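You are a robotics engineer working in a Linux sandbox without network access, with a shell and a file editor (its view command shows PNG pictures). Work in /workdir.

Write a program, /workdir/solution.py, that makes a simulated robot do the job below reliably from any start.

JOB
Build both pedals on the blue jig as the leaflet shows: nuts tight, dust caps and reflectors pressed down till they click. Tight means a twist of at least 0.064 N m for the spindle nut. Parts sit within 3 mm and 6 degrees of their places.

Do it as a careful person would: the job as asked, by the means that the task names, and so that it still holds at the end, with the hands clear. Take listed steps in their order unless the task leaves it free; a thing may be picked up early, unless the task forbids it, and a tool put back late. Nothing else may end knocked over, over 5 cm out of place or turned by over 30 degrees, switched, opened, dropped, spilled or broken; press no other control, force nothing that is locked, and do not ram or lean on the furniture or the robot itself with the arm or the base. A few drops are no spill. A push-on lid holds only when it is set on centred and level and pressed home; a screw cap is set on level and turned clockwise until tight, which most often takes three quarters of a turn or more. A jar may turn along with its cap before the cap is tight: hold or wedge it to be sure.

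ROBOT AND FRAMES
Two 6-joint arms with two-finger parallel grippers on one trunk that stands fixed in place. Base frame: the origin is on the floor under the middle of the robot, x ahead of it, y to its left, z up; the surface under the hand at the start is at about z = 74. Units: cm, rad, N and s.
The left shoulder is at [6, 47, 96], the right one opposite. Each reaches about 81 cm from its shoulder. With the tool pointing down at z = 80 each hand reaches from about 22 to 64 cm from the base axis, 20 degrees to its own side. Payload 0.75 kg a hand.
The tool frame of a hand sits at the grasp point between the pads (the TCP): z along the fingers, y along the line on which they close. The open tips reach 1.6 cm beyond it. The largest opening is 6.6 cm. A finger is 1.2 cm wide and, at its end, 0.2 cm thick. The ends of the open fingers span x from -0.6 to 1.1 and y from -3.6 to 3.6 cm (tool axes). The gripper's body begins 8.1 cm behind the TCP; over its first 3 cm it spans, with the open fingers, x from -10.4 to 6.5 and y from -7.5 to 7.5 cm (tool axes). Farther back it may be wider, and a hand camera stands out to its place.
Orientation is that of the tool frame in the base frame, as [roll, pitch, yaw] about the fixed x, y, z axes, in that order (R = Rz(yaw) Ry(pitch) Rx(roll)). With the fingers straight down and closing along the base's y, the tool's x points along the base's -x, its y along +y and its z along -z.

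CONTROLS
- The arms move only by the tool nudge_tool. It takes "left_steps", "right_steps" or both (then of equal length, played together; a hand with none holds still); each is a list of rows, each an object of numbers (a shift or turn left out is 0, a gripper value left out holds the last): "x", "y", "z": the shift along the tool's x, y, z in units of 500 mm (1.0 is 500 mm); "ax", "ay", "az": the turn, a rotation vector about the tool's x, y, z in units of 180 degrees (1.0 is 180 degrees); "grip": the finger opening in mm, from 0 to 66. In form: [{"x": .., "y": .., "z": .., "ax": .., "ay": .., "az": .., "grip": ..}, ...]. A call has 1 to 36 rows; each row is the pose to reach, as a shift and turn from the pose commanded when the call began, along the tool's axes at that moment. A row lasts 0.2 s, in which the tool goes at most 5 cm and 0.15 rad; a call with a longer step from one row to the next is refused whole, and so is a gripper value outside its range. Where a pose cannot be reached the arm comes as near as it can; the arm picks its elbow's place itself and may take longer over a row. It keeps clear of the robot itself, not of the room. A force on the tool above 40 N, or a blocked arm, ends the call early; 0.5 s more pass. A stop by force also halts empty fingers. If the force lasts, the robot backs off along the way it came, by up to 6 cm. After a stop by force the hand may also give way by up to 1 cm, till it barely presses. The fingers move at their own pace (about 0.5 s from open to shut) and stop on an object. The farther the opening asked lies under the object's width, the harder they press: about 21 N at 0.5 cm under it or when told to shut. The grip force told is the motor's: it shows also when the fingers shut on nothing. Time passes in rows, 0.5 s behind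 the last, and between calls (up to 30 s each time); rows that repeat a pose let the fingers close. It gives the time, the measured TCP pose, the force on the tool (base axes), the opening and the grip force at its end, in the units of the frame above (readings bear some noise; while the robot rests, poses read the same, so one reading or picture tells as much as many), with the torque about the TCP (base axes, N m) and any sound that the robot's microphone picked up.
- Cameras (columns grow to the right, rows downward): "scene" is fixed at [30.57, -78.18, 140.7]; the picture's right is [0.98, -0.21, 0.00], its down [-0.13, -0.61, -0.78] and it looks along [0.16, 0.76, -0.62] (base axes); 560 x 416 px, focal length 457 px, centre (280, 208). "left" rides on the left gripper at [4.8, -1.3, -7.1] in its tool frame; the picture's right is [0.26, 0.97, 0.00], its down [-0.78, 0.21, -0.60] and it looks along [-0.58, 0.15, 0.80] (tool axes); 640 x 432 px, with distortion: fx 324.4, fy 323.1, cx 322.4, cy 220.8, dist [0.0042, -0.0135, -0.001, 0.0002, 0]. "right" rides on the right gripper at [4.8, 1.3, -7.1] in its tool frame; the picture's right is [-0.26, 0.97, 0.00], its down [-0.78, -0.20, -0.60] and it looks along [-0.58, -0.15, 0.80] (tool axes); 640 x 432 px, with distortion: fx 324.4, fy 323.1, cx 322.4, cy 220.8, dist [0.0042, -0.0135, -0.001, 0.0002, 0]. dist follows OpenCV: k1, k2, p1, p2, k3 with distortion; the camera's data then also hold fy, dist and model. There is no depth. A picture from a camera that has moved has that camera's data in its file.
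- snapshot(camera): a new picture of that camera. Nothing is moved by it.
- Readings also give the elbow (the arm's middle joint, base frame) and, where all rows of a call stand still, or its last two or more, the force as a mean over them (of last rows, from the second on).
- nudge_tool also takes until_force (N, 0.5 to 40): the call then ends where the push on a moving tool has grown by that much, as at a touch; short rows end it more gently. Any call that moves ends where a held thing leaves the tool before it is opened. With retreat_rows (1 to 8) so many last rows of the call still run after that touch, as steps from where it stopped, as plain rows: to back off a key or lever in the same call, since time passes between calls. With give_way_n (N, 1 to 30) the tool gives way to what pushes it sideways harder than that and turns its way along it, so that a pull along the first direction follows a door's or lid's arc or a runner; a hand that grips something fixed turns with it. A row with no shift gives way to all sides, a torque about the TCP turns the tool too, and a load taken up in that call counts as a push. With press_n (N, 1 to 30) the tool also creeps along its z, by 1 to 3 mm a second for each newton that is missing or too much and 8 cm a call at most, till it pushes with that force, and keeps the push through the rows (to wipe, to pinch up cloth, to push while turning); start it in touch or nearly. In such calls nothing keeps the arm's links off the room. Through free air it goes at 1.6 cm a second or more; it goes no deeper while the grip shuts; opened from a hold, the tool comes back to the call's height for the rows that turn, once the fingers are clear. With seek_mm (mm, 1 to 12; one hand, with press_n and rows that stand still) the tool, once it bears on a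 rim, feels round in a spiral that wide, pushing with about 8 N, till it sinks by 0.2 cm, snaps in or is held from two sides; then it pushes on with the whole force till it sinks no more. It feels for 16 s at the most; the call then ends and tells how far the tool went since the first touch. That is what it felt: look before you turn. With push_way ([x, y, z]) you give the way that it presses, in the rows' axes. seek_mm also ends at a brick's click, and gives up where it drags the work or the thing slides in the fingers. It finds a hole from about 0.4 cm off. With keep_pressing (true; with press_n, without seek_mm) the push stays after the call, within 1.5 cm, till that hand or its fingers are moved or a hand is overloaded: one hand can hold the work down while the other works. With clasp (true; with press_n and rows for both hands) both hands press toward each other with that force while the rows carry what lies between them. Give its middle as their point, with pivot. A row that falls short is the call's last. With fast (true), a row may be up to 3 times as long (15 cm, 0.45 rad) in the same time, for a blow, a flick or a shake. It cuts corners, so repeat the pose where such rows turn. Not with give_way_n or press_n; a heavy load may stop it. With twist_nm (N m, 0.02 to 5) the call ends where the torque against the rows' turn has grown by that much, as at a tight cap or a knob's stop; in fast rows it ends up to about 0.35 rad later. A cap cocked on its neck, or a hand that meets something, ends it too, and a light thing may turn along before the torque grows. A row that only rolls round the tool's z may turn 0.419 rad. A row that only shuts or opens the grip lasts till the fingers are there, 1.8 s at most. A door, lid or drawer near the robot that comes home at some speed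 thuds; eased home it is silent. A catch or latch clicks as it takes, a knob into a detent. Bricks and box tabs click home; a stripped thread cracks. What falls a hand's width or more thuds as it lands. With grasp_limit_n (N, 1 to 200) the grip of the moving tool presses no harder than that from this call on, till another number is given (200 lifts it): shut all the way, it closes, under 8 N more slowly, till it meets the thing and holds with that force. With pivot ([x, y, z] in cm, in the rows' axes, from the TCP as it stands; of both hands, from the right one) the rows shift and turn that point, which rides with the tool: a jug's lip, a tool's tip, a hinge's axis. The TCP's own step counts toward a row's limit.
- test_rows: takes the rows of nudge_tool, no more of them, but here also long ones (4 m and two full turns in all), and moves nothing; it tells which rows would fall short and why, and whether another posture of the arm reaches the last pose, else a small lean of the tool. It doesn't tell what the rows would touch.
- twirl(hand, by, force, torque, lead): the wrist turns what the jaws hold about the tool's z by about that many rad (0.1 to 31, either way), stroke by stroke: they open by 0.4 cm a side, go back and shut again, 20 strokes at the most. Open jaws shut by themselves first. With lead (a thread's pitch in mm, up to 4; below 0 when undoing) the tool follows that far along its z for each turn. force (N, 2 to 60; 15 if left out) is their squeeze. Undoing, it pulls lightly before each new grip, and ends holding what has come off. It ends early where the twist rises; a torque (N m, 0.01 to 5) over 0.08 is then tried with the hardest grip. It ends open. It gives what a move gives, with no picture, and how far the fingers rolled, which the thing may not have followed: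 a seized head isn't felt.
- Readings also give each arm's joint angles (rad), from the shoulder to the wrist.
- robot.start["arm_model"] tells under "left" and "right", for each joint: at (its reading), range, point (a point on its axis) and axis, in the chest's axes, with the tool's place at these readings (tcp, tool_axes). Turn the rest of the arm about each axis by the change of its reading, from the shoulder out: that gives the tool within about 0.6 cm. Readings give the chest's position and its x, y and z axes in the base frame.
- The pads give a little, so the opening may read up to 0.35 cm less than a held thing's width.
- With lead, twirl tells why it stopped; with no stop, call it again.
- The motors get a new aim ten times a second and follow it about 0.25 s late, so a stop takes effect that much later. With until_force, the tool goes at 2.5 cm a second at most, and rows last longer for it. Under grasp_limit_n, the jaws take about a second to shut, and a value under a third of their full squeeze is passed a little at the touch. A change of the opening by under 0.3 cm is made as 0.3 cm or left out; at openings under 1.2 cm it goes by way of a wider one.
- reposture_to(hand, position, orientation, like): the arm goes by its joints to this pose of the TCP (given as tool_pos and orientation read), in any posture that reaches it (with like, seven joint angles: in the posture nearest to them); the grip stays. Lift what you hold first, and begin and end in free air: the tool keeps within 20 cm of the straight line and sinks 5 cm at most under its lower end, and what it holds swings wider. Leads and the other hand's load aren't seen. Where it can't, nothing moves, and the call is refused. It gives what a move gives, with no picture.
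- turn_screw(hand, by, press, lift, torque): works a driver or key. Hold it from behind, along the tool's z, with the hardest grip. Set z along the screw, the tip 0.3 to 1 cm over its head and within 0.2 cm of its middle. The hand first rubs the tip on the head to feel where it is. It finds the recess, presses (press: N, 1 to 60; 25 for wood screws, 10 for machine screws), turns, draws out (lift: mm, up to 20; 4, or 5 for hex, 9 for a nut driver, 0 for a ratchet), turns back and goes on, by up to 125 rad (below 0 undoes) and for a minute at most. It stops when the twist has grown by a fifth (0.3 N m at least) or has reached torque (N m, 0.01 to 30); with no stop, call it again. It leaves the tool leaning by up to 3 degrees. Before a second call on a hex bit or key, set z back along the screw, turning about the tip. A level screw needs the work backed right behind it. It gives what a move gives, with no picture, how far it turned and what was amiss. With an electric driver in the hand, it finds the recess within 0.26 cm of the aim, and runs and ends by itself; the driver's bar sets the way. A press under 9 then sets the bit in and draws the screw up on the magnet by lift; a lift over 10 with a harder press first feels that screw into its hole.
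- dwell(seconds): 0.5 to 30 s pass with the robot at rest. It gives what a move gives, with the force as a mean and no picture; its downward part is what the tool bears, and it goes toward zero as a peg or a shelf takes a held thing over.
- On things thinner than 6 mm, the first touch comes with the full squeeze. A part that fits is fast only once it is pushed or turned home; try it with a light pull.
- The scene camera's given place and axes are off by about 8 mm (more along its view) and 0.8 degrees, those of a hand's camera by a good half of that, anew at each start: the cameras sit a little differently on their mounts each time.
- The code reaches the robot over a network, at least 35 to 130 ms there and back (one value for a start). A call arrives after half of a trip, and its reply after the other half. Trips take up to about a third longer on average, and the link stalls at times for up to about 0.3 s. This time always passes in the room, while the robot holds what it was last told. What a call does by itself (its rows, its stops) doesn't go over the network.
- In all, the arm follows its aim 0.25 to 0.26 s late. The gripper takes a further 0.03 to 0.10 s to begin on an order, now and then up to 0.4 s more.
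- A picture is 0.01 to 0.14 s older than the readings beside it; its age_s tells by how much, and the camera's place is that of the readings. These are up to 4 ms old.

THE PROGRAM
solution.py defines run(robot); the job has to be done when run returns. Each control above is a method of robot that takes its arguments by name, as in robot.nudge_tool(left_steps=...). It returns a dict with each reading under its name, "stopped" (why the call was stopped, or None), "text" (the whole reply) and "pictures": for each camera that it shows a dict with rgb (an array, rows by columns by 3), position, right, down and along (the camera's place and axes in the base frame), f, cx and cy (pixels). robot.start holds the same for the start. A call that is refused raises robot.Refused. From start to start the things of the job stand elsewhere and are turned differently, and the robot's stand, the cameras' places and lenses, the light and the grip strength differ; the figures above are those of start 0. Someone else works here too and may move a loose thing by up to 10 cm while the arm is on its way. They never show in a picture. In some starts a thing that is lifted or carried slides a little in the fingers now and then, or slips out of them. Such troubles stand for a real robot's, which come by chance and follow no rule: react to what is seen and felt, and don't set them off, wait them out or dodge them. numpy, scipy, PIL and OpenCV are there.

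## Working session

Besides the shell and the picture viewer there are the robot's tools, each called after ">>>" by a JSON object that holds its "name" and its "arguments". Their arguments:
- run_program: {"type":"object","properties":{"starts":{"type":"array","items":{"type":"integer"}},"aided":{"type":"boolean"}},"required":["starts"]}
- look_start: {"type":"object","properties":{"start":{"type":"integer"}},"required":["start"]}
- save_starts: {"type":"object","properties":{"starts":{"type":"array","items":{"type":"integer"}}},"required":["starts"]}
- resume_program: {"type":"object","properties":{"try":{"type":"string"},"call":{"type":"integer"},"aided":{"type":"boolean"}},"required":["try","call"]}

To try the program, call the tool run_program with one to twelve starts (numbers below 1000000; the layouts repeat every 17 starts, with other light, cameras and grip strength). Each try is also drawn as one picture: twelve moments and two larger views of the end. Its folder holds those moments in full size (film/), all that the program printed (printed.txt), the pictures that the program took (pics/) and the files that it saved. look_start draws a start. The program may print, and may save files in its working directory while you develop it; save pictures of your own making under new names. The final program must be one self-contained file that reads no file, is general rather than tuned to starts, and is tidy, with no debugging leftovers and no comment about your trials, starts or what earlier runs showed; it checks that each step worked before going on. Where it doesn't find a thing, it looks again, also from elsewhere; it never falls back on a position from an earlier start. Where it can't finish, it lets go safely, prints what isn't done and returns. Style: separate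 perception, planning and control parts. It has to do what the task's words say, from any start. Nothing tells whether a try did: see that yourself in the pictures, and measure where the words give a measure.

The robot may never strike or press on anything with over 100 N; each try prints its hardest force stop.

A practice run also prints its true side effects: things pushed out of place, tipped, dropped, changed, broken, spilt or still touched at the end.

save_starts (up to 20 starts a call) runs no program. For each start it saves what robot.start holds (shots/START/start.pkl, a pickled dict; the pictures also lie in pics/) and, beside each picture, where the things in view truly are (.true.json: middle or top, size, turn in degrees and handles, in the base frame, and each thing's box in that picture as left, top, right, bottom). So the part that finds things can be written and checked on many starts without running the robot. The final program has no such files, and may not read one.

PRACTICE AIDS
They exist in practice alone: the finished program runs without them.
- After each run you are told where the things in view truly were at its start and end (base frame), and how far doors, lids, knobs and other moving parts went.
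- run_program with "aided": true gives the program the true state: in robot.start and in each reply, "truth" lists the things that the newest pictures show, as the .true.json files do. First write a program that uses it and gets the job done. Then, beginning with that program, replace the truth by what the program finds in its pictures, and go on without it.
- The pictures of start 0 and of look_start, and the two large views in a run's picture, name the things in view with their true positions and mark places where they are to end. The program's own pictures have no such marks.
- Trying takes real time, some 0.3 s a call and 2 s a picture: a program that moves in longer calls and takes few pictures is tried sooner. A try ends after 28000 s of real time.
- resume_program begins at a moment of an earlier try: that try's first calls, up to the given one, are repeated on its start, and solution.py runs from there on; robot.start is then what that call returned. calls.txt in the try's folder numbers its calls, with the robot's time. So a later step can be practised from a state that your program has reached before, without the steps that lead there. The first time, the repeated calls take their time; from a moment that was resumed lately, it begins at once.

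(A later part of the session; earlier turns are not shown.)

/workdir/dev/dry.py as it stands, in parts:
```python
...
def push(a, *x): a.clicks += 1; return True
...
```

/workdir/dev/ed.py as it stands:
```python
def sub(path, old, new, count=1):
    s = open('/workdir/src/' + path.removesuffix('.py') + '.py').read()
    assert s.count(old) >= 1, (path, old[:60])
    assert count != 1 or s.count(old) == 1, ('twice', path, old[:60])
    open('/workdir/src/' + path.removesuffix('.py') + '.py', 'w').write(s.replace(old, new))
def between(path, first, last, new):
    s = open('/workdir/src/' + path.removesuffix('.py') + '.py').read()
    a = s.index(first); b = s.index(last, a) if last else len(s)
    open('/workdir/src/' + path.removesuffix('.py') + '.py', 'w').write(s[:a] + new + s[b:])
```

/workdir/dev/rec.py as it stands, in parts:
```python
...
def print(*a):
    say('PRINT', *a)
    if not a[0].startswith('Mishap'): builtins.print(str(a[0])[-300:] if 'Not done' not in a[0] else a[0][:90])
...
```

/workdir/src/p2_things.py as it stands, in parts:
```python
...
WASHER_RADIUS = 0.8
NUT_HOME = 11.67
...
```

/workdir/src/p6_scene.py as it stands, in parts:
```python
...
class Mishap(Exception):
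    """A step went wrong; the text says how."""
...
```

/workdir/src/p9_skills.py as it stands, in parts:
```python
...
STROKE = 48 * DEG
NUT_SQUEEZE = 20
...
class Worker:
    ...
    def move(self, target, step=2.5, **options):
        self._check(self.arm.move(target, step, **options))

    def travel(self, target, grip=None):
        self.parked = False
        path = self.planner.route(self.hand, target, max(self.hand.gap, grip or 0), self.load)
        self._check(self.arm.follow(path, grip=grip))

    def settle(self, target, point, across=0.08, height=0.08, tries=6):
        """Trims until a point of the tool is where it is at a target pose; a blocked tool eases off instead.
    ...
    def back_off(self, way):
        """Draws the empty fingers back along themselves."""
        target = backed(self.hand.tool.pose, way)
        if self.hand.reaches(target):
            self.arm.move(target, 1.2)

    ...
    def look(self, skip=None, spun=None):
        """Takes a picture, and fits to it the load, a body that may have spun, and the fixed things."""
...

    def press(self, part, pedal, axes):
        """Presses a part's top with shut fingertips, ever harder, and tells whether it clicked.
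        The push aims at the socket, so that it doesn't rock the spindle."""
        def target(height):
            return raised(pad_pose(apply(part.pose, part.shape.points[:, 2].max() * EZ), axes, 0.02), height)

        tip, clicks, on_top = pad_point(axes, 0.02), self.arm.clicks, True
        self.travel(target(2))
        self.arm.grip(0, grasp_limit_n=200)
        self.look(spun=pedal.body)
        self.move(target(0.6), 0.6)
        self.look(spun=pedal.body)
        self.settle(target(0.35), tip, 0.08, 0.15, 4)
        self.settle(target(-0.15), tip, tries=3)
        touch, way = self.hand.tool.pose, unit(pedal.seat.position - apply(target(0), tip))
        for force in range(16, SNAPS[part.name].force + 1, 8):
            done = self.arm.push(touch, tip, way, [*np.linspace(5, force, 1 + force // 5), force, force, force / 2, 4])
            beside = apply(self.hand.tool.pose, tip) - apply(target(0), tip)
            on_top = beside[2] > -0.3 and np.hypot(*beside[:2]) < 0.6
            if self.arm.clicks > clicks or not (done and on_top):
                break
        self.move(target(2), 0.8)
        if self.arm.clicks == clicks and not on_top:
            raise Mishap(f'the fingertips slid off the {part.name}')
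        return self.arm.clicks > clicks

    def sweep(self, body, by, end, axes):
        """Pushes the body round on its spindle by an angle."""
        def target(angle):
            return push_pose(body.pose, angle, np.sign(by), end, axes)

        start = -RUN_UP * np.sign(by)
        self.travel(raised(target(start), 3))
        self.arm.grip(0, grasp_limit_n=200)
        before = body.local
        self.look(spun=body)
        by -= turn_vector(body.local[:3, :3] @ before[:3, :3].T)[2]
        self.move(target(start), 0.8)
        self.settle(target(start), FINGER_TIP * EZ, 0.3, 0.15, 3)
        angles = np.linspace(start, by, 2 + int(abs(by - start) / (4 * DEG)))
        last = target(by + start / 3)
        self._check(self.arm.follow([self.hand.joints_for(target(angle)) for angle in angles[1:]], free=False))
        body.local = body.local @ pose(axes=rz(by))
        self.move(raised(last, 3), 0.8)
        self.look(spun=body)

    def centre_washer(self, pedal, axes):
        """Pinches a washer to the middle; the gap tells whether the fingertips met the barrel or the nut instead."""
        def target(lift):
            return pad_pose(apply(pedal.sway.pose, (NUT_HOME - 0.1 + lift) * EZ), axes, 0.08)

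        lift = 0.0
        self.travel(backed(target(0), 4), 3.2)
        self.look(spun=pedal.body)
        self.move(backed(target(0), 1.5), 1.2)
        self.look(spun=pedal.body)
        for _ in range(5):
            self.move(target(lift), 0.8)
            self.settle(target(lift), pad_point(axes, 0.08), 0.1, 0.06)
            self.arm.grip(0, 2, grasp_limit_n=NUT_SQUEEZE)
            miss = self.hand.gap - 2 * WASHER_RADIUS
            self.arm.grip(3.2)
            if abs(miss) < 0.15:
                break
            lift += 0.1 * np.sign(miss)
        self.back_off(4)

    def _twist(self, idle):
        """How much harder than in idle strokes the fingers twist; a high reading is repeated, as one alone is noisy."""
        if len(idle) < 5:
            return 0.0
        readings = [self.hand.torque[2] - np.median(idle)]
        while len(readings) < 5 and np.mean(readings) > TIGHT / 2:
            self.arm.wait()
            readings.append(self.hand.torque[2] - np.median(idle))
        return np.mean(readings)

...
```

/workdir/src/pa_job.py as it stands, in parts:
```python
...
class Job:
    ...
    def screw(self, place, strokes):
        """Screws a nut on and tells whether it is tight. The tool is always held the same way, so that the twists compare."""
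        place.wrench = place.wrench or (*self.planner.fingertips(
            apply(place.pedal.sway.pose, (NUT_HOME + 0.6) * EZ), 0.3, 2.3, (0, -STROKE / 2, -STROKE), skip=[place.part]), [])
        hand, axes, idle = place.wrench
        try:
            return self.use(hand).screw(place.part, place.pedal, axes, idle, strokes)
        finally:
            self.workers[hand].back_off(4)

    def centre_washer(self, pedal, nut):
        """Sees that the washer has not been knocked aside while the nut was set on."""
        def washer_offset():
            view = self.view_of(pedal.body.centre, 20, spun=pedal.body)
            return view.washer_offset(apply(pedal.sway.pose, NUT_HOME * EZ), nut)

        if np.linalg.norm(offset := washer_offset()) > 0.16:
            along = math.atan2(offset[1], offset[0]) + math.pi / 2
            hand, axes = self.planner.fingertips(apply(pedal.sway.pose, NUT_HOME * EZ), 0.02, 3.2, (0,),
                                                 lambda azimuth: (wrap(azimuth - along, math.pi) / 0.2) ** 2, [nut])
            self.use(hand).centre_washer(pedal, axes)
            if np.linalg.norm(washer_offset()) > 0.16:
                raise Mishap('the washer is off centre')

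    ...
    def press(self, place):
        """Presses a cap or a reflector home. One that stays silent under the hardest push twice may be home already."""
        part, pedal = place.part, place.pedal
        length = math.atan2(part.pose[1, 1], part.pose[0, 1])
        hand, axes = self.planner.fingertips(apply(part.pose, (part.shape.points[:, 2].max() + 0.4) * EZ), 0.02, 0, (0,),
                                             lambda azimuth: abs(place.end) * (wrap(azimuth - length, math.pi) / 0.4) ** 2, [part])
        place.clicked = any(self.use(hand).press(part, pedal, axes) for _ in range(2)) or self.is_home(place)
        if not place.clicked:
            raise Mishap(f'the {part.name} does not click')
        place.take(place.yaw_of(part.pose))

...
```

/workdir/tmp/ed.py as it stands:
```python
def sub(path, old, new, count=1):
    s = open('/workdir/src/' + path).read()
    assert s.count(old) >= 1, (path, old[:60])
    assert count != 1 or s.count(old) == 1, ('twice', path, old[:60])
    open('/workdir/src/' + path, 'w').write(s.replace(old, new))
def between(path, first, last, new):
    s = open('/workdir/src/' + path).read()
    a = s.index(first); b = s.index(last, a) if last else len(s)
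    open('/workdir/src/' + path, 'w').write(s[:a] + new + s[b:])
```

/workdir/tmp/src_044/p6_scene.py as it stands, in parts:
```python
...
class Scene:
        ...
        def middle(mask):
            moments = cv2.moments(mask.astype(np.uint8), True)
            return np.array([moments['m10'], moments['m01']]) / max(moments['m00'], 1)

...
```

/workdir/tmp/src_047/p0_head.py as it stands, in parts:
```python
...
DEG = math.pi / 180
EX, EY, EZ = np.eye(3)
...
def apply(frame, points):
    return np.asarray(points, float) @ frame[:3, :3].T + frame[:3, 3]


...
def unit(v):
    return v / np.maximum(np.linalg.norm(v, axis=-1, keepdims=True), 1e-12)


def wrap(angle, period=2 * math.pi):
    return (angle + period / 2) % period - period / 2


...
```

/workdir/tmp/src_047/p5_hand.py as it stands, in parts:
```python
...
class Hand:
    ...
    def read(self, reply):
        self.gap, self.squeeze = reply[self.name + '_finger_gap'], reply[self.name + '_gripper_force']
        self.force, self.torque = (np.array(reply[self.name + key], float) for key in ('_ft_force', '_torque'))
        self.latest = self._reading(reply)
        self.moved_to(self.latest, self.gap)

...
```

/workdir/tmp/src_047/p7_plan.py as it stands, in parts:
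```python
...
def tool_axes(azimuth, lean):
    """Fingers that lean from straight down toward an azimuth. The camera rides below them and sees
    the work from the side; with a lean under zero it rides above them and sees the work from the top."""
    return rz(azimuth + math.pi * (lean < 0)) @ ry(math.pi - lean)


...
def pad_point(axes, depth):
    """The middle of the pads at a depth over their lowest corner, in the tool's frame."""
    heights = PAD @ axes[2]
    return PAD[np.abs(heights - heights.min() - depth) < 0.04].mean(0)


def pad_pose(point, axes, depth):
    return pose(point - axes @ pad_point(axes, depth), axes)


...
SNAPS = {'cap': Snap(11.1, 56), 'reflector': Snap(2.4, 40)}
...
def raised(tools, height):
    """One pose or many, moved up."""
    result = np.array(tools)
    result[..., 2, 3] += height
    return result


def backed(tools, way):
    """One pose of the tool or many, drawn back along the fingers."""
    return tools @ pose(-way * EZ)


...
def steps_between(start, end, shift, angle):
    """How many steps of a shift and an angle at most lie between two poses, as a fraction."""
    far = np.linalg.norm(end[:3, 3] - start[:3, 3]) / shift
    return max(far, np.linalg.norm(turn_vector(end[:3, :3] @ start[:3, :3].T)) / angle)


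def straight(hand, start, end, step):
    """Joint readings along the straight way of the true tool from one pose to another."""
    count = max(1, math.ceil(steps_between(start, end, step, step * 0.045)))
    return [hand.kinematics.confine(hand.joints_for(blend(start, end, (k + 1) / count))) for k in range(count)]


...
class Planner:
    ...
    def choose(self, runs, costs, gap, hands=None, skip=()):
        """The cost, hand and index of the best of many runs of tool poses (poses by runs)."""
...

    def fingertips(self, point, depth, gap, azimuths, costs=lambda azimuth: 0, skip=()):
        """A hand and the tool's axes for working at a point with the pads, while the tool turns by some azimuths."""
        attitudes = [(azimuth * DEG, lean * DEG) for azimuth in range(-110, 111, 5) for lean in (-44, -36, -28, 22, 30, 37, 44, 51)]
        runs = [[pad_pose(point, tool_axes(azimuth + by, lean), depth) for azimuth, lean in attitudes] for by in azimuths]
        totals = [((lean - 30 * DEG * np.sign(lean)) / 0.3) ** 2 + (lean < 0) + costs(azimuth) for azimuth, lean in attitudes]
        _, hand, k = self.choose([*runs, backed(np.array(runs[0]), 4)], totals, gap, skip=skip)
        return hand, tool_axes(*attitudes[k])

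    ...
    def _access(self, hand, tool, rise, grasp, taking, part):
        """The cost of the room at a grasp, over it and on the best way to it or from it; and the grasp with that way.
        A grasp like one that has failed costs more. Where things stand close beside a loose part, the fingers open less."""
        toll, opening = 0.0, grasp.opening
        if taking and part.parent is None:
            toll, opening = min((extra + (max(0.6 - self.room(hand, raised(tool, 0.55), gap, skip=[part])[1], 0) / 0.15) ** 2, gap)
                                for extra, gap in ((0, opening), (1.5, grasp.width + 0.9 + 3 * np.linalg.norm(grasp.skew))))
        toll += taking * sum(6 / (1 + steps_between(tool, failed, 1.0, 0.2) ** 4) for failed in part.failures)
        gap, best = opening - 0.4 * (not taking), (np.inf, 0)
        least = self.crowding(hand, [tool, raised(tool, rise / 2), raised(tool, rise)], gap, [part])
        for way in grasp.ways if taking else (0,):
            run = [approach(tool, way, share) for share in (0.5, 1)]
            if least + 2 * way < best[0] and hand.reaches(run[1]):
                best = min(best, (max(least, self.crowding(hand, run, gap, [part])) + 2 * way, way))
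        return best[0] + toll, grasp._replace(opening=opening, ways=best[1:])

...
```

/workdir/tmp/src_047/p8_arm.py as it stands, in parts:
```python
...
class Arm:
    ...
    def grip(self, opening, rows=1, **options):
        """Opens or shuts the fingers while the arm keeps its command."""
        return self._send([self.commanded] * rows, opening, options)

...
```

```bash
cd /workdir/dev; python - <<'EOF'
from ed import *
between('p9_skills', "    def centre_washer(self, pedal, axes):", "    def _twist(self, idle):", '''    def centre_washer(self, pedal, axes):
        """Pinches a washer to the middle. The fingertips have to pass just over the barrel's rim,
        so they go higher after meeting the barrel, and lower after missing it."""
        def target(height):
            return pad_pose(apply(pedal.sway.pose, height * EZ), axes, 0.08)

        height = NUT_HOME - 0.1
        self.travel(backed(target(height), 4), 3.2)
        self.look(spun=pedal.body)
        self.move(backed(target(height), 1.5), 1.2)
        self.look(spun=pedal.body)
        self.move(target(height), 0.8)
        for _ in range(8):
            self.settle(target(height), pad_point(axes, 0.08), 0.15, 0.05, 4)
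            self.arm.grip(0, 3, grasp_limit_n=NUT_SQUEEZE)
            height += 0.06 if self.hand.gap > 2 * WASHER_RADIUS + 0.1 else -0.06
            self.arm.grip(3.2)
        self.back_off(4)

''')
between('p9_skills', "    def press(self, part, pedal, axes):", "    def sweep(self", '''    def press(self, part, pedal, axes):
        """Presses a part's top with shut fingertips, ever harder, and tells whether it clicked.
        The push aims at the socket, so that it doesn't rock the spindle, and begins only in firm touch."""
        def target(height):
            return raised(pad_pose(apply(part.pose, part.shape.points[:, 2].max() * EZ), axes, 0.02), height)

        def on_top():
            beside = apply(self.hand.tool.pose, tip) - apply(target(0), tip)
            return beside[2] > -0.35 and np.hypot(*beside[:2]) < 0.6

        tip, clicks = pad_point(axes, 0.02), self.arm.clicks
        self.travel(target(2))
        self.arm.grip(0, grasp_limit_n=200)
        self.look(spun=pedal.body)
        self.move(target(0.6), 0.6)
        self.look(spun=pedal.body)
        self.settle(target(0.35), tip, 0.08, 0.15, 4)
        for depth in np.arange(0.1, 0.5, 0.05):
            self.settle(target(-depth), tip, tries=1)
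            if self.hand.force[2] > self.TOUCH + 1 and apply(self.hand.tool.pose, tip)[2] < apply(target(0.25), tip)[2]:
                break
        touch, way = self.hand.tool.pose, unit(pedal.seat.position - apply(target(0), tip))
        for force in range(16, SNAPS[part.name].force + 1, 8):
            if self.arm.clicks > clicks or not (
                    on_top() and self.arm.push(touch, tip, way, [*np.linspace(5, force, 1 + force // 5), force, force, force / 2, 4])):
                break
        slid = self.arm.clicks == clicks and not on_top()
        self.move(target(2), 0.8)
        if slid:
            part.failures.append(target(0))
            raise Mishap(f'the fingertips slid off the {part.name}')
        return self.arm.clicks > clicks

''')
sub('p7_plan', '''def straight(hand, start, end, step):''', '''def misgiving(tool, failures):
    """The cost of a pose of the tool for being like some at which it has failed."""
    return sum(6 / (1 + steps_between(tool, failed, 1.0, 0.2) ** 4) for failed in failures)


def straight(hand, start, end, step):''')
sub('p7_plan', "        toll += taking * sum(6 / (1 + steps_between(tool, failed, 1.0, 0.2) ** 4) for failed in part.failures)\n", "        toll += taking * misgiving(tool, part.failures)\n")
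between('p7_plan', "    def fingertips(self", "    def sweep(self, body", '''    def fingertips(self, part, point, depth, gap, turns=(0,), costs=lambda azimuth: 0):
        """A hand and the tool's axes for working on a part at a point with the pads, while the tool makes some turns."""
        attitudes = [(azimuth * DEG, lean * DEG) for azimuth in range(-110, 111, 5) for lean in (-44, -36, -28, 22, 30, 37, 44, 51)]
        runs = [[pad_pose(point, tool_axes(azimuth + by, lean), depth) for azimuth, lean in attitudes] for by in turns]
        totals = [((lean - 30 * DEG * np.sign(lean)) / 0.3) ** 2 + (lean < 0) + costs(azimuth) + misgiving(tool, part.failures)
                  for (azimuth, lean), tool in zip(attitudes, runs[0])]
        _, hand, k = self.choose([*runs, backed(np.array(runs[0]), 4)], totals, gap, skip=[part])
        return hand, tool_axes(*attitudes[k])

''')
sub('pa_job', '''            apply(place.pedal.sway.pose, (NUT_HOME + 0.6) * EZ), 0.3, 2.3, (0, -STROKE / 2, -STROKE), skip=[place.part]), [])''',
'''            place.part, apply(place.pedal.sway.pose, (NUT_HOME + 0.6) * EZ), 0.3, 2.3, (0, -STROKE / 2, -STROKE)), [])''')
sub('pa_job', '''self.planner.fingertips(apply(pedal.sway.pose, NUT_HOME * EZ), 0.02, 3.2, (0,),
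                                                 lambda azimuth: (wrap(azimuth - along, math.pi) / 0.2) ** 2, [nut])''',
'''self.planner.fingertips(nut, apply(pedal.sway.pose, NUT_HOME * EZ), 0.02, 3.2,
                                                 costs=lambda azimuth: (wrap(azimuth - along, math.pi) / 0.2) ** 2)''')
sub('pa_job', '''self.planner.fingertips(apply(part.pose, (part.shape.points[:, 2].max() + 0.4) * EZ), 0.02, 0, (0,),
                                             lambda azimuth: abs(place.end) * (wrap(azimuth - length, math.pi) / 0.4) ** 2, [part])''',
'''self.planner.fingertips(part, apply(part.pose, (part.shape.points[:, 2].max() + 0.4) * EZ), 0.02, 0,
                                             costs=lambda azimuth: abs(place.end) * (wrap(azimuth - length, math.pi) / 0.4) ** 2)''')
EOF
cd /workdir; python - <<'EOF'
import re,glob,numpy as np
# contact state at the start of all earlier pushes
rows=[]
for f in sorted(glob.glob('/workdir/runs/04[348]_start*/log.txt')):
    L=open(f).read().split('\n'); kind=None
    for i,l in enumerate(L):
        if 'BUILD' in l: kind=l.split("'s ")[1][:3]
        if ' push 16' in l:
            s=[x for x in L[i-3:i] if 'settled' in x]
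            if s:
                v=[float(x) for x in re.findall(r'-?\d+\.\d*',s[-1].split('settled')[1])]; p=[float(x) for x in re.findall(r'-?\d+\.\d*',l.split('push')[1])]
                rows.append((kind,v[2],v[5],np.hypot(p[1],p[2]),p[3],'heard' in L[i-1]))
for k in ('cap','ref'):
    r=sorted(x for x in rows if x[0]==k); r.sort(key=lambda x:x[2]); print(k,len(r)); print('  '.join('%.1f/%.0fN>%.0f%s'%(x[1],x[2],x[3],'*'*x[5]) for x in r))
EOF
```

```text
cap 2
2.3/6N>1*  2.9/6N>0*
ref 9
-2.2/-1N>13  9.1/0N>12  -0.2/1N>10  2.3/1N>9  -1.1/1N>9  -0.4/2N>12  0.5/3N>1*  1.4/5N>2*  2.6/8N>1*
```

```bash
cd /workdir; ls; wc -l src/*.py; cat mk.sh; cat dev/stop_on.py; cat tmp/max.py; cat dev/dry.py | head -150
```

```text
__pycache__
dev
log.txt
mk.sh
pics
runs
shots
solution.py
src
start0
tmp
    88 src/p0_head.py
   118 src/p1_shape.py
   122 src/p2_things.py
   120 src/p3_filter.py
   274 src/p4_view.py
   140 src/p5_hand.py
   421 src/p6_scene.py
   462 src/p7_plan.py
   114 src/p8_arm.py
   434 src/p9_skills.py
   313 src/pa_job.py
  2606 total
#!/bin/bash
cd /workdir; cat src/p*.py dev/rec.py "$@" > solution.py; python -c "import ast;ast.parse(open('solution.py').read())"
def prepare(job):
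    seen = []
    inner = Mishap.__init__
    def m(s, *a):
        inner(s, *a); seen.append(a)
    Mishap.__init__ = m
    def stop(*a):
        if len(seen) >= globals().get('MAX_MISHAPS', 8): raise Halt
    hook(Job, 'build', before=stop)
MAX_MISHAPS = 24
"""dry.py N...: the whole job on a kinematic stand-in, vision stubbed out, from the survey checkpoints"""
import sys, os, pickle, glob, time
N = int(sys.argv[1]); os.makedirs(f'/workdir/tmp/dry{N}', exist_ok=True); os.chdir(f'/workdir/tmp/dry{N}')
if os.path.exists('log.txt'): os.remove('log.txt')
exec(compile(''.join(open(f).read() for f in sorted(glob.glob('/workdir/src/p*.py'))) + open('/workdir/dev/rec.py').read(), 'all.py', 'exec'))
class Fake:
    class Refused(Exception): pass
    def __init__(s, n):
        s.start = pickle.load(open(f'/workdir/shots/{n}/start.pkl', 'rb')); s.state = dict(s.start); s.cmd = {}; s.t = 0; s.width = 0; s.click = False
    def nudge_tool(s, **k):
        h = 'left' if 'left_steps' in k else 'right'; r = k[h + '_steps'][-1]; s.t += .7 + .2 * len(k[h + '_steps'])
        T = s.cmd[h] = s.cmd[h] @ pose(50 * np.array([r[a] for a in 'xyz']), turn(math.pi * np.array([r['a' + a] for a in 'xyz'])))
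        s.state.update({h + '_tool_pos': T[:3, 3], h + '_orientation': Rotation.from_matrix(T[:3, :3]).as_euler('xyz'), 'stopped': None, 'clock': s.t, h + '_ft_force': [0, 0, 0]})
        if 'grip' in r: s.state[h + '_finger_gap'] = max(r['grip'] / 10, s.width)
        return dict(s.state, **({'heard': 'snap'} if s.click else {}))
fake = Fake(N); REC = Recorder(fake)
ck = sorted(glob.glob(f'/workdir/runs/03[56]_start{N}/ck/*.pkl'))[0]; job = restore(ck, REC)
for h in job.scene.hands: h.links.parent = getattr(h.links, 'base', None) or h.links.parent
for w in job.workers.values(): w.arm.command = fake.cmd[w.hand.name] = w.hand.latest; fake.state[w.hand.name + '_finger_gap'] = w.hand.gap
Arm._band = lambda s, q, h: np.zeros(6)
class Dummy:
    count = 100
    def fit(s, *a): return 1
    def track(s, *a): return 1
Worker.look = lambda s, skip=None, spun=None: Dummy()
Worker._caught = lambda *a: True
hook(Job, 'bring_forward', before=lambda j, place: say('== BUILD', str(place) + '(early)', 't=0'))
Scene.check_loose = lambda *a: None
Scene.confirms = staticmethod(lambda *a: True)
Place.clicked = False
Dummy.presence = lambda *a: 1
def spot(s, part, *a): part.state = 'free'; return True
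Scene.spot = spot
draw = lambda v: None
def setw(w): fake.width = w
hook(Worker, 'pick', before=lambda w, part, g: setw(g.width))
hook(Worker, '_let_go', before=lambda w: setw(0))
hook(Worker, 'press', before=lambda *a: setw(0))
def push(a, *x): a.clicks += 1; return True
Arm.push = push
def tighten(w, nut, pedal, axes):
    w.travel(backed(pad_pose(apply(pedal.sway.pose, 12.5 * EZ), axes, .3), 4), 2.3); w.move(pad_pose(apply(pedal.sway.pose, 12.5 * EZ), axes, .3)); say('tighten', w.hand.name, att(w.hand.tool.pose))
Worker.screw = lambda w, nut, pedal, axes, idle, n: tighten(w, nut, pedal, axes) or True
Dummy.washer_offset = lambda *a: np.zeros(3)
Place.wrench = None
job.sights = 1
for p in job.scene.parts: p.failures = []; p.tray = p.home = None
job.scene.jig.shape = jig_shape()
def inserted(r, w, place, goal): pass
hook(Job, 'leg', after=lambda l, s, place, detour=None: l.hand is None or say('plan %.1f' % l.cost, l.hand.name, 'final' if l.final else 'REST', 'pt', l.grasp.point, 'skew %.0f way %s' % (np.linalg.norm(l.grasp.skew) / DEG, l.grasp.ways[0]), att(place.part.pose @ l.grasp.tool), '->', att(l.target @ l.grasp.tool)))
hook(Planner, 'fingertips', after=lambda r, *a, **k: say('tips', r[0].name, att(pose(axes=r[1]))))
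hook(Worker, 'sweep', after=lambda r, w, body, by, *a: say('swept by %.0f' % (by / DEG), w.hand.name, where(body)))
hook(Job, 'build', before=lambda j, place: say('== BUILD', place, 't=%.0f cpu=%.0f' % (REC.clock, time.process_time())))
def mishap(s, *a): Exception.__init__(s, *a); say('MISHAP', *a)
Mishap.__init__ = mishap
def watch(a, path, *x, **k):
    w = job.workers[a.hand]
    if len(path) > 5 and k.get('free', True):
        rooms = np.array([job.planner.room(a.hand, a.hand.tool_at(q), a.hand.gap, w.load) for q in path])
        if rooms[:, 0].min() < .5: say('  TIGHT', rooms.min(0))
    bad = np.abs(a.kinematics.confine(np.array(path)) - path).max(1) > .002
    if bad.any(): say('  LIMIT', np.array(path)[bad][0])
hook(Arm, 'follow', before=watch)
if len(sys.argv) > 2:
    import cProfile; cProfile.run('job.work()', 'prof')
else: job.work()
job.finish(); say('END t=%.0f cpu=%.0f' % (REC.clock, time.process_time()))
```

```bash
cd /workdir; cat dev/rec.py
```

```text
# ---- development only ----
import pickle, time, sys, types, os, traceback
np.set_printoptions(suppress=True, precision=2, linewidth=200)
LOG = open('log.txt', 'a', buffering=1)
import builtins
def say(*a): builtins.print('#%d' % REC.count, *a, file=LOG)
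def print(*a):
    say('PRINT', *a)
    if not a[0].startswith('Mishap'): builtins.print(str(a[0])[-300:] if 'Not done' not in a[0] else a[0][:90])
class Recorder:
    def __init__(s, robot, first=0): s.r, s.start, s.Refused, s.count, s.clock, s.calls = robot, robot.start, robot.Refused, first, 0, open('calls.pkl', 'wb')
    def __getattr__(s, name):
        if name.startswith('__'): raise AttributeError(name)
        def call(**kw):
            out = getattr(s.r, name)(**kw); s.count += 1; s.clock = out.get('clock', s.clock); s.last = out
            slim = dict(out, pictures={k: {a: b for a, b in p.items() if a != 'rgb'} for k, p in out.get('pictures', {}).items()}); slim.pop('text', None)
            pickle.dump((s.count, name, kw, slim), s.calls); s.calls.flush()
            if out.get('stopped'): say('STOP', out['stopped'])
            for k in out:
                if 'hear' in k or 'reach' in k: say(k, out[k])
            return out
        return call
class _P(pickle.Pickler):
    def persistent_id(s, o):
        if isinstance(o, Recorder): return 'robot'
        if isinstance(o, type) and globals().get(o.__name__) is o and o.__name__ not in ('ConvexHull', 'Rotation'): return 'class ' + o.__name__
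        for k, v in SHAPES.items():
            if o is v: return 'shape ' + k
def checkpoint(job):
    os.makedirs('ck', exist_ok=True)
    with open('ck/%d.pkl' % REC.count, 'wb') as f: _P(f).dump(job)
def restore(path, robot):
    class U(pickle.Unpickler):
        def persistent_load(s, k): return robot if k == 'robot' else globals()[k[6:]] if k.startswith('class') else SHAPES[k[6:]]
    return U(open(path, 'rb')).load()
def draw(view):
    os.makedirs('v', exist_ok=True); zero = view.belief.zero()
    cv2.imwrite('v/%d.jpg' % view.number, view.rgb[..., ::-1], [cv2.IMWRITE_JPEG_QUALITY, 96])
    pts = [view._motion(o, zero)[0] for o in view.outlines([t for t in view.things if t.name != 'tray' or 1], zero, 4.0)]
    np.save('v/%d.npy' % view.number, np.vstack(pts).astype(np.float32) if pts else np.zeros((0, 2)))
def safely(f, *a, **k):
    try: f(*a, **k)
    except (Halt, Mishap): raise
    except Exception as e: say('HOOK ERROR', repr(e)[:150])
def hook(cls, name, before=None, after=None):
    inner = cls.__dict__[name]; static = isinstance(inner, staticmethod); inner = getattr(cls, name)
    def f(*a, **k):
        if before: safely(before, *a, **k)
        r = inner(*a, **k)
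        if after: safely(after, r, *a, **k)
        return r
    setattr(cls, name, staticmethod(f) if static else f)
def att(T): return 'az %.0f lean %.0f at %s' % (math.atan2(T[1, 2], T[0, 2]) / DEG, math.atan2(-T[2, 0], -T[2, 2]) / DEG, T[:3, 3].round(1))
def where(p): return '%s %s %s tilt %.0f yaw %.0f' % (p.name, getattr(p, 'state', 'FIXED'), apply(p.pose, p.shape.middle).round(1), angle_between(p.axis, EZ) / DEG, math.atan2(p.pose[1, 0], p.pose[0, 0]) / DEG)
def instrument():
    def numbered(r, scene, hand): r.number = REC.count; r.notes = []
    hook(Scene, 'view', after=numbered)
    hook(View, 'fit', after=lambda r, v, things, *a: hasattr(v, 'notes') and v.count and v.notes.append('%s %.2f/%d' % (things[0].name[:5], r, v.count)))
    hook(View, 'track', after=lambda r, v, t, *a: say('  track %s %.2f/%d' % (t.name, r, v.count), (t.local[:3, 3], turn_vector(t.local[:3, :3]) / DEG) if t.parent and t.state == 'held' else where(t)) or (getattr(t, 'state', 0) != 'held' and draw(v)))
    hook(Worker, 'look', after=lambda v, w, *a, **k: (say('  look', w.hand.name, *v.notes), draw(v)))
    hook(Scene, 'spot', after=lambda r, s, p, views, *a: (say('spot', r, where(p), [(v.number, v.notes[-1]) for v in views[-3:] if v.notes]), [draw(v.recall(s.things)) for v in views]))
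    hook(Scene, 'find_flats', before=lambda p, views: say('flats', [int(2 * np.argmin(v.recall().shading_errors(p, np.arange(-90, 90, 2) * DEG)) - 90) for v in views]))
    hook(HandView, 'washer_offset', after=lambda r, *a: say('washer', r[:2]))
    hook(Hunt, 'leads', after=lambda r, h, *a: say('leads', [apply(T, h.shape.middle).round(1) for T in r]))
    hook(Job, 'leg', after=lambda l, s, place, detour=None: l.hand is None or say('plan %.1f' % l.cost, l.hand.name, 'final' if l.final else 'REST', 'pt', l.grasp.point, 'skew %.0f way %s' % (np.linalg.norm(l.grasp.skew) / DEG, l.grasp.ways[0]), att(place.part.pose @ l.grasp.tool), '->', att(l.target @ l.grasp.tool)))
    hook(Worker, '_feel', after=lambda r, w, place, *a: say(' feel', r[0][:2] * 10, 'h %.2f up %.2f' % r[1:], 'F', w.hand.force))
    hook(Worker, '_sink', after=lambda r, w, place, *a: say(' sunk to %.2f' % w._offset(place)[1], 'F', w.hand.force))
    hook(Worker, 'settle', after=lambda r, w, T, pt, *a, **k: say('  settled', (apply(w.hand.tool.pose, pt) - apply(T, pt)) * 10, 'F', w.hand.force))
    hook(Arm, 'grip', after=lambda r, a, o, *x, **k: say('  grip', o, 'gap', a.hand.gap, 'N', a.hand.squeeze, 'Fz', a.hand.force[2], 'tz', a.hand.torque[2]))
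    hook(Arm, 'push', after=lambda r, a, T, pt, way, fs: say(' push', max(fs), r, (apply(a.hand.tool.pose, pt) - apply(T, pt)) * 10, 'F', a.hand.force, 'gap', a.hand.gap))
    hook(Worker, '_twist', after=lambda r, w, idle: say('  twist %.3f' % r, 'gap', w.hand.gap, 'Fz', w.hand.force[2], 'z %.2f' % w.hand.latest[2, 3]))
    hook(Worker, '_stroke', after=lambda r, w, t, step, idle: say(' stroke', 'tight' if r else 'free' if w.hand.gap > 1.05 else 'lost', 'from %.0f' % (step / DEG), 'n', len(idle)))
    hook(Job, 'bring_forward', before=lambda j, place: say('== FORWARD', place))
    for n in ('inspect', 'pick', 'insert', 'set_down', 'press', 'sweep', 'screw', 'centre_washer'): hook(Worker, n, before=lambda w, *a, n=n: say(n.upper(), w.hand.name))
    hook(Worker, 'sweep', after=lambda r, w, body, by, *a: say('swept by %.0f' % (by / DEG), where(body)))
    hook(Job, 'find', before=lambda j, p, *a: say('FIND', where(p)))
    hook(Job, 'build', before=lambda j, place: (say('== BUILD', place, 't=%.0f cpu=%.0f' % (REC.clock, time.process_time())), checkpoint(j)))
    hook(Job, 'explore', after=lambda r, j: (say('jig', j.scene.jig.position, 'leaflet', j.scene.leaflet.position), checkpoint(j)))
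    def mishap(s, *a): Exception.__init__(s, *a); say('MISHAP', *a)
    Mishap.__init__ = mishap
class Halt(Exception): pass
def jump(job, call):
    """the checkpoint is older than the moment resumed: take up the arms as they are"""
    REC.count = call
    for w in job.workers.values():
        w.hand.read(REC.start); w.arm._take_up_command(); w.parked = False
def run(robot):
    global REC
    REC = Recorder(robot); instrument(); path = globals().get('RESUME')
    if path: REC.count = int(os.path.basename(path)[:-4])
    job = restore(path, REC) if path else Job(REC)
    if 'prepare' in globals(): prepare(job)
    try: job.work()
    except Halt: pass
    except Exception: say(traceback.format_exc()); print(traceback.format_exc()[-600:])
    say('END t=%.0f cpu=%.0f' % (REC.clock, time.process_time())); checkpoint(job); job.finish()
```

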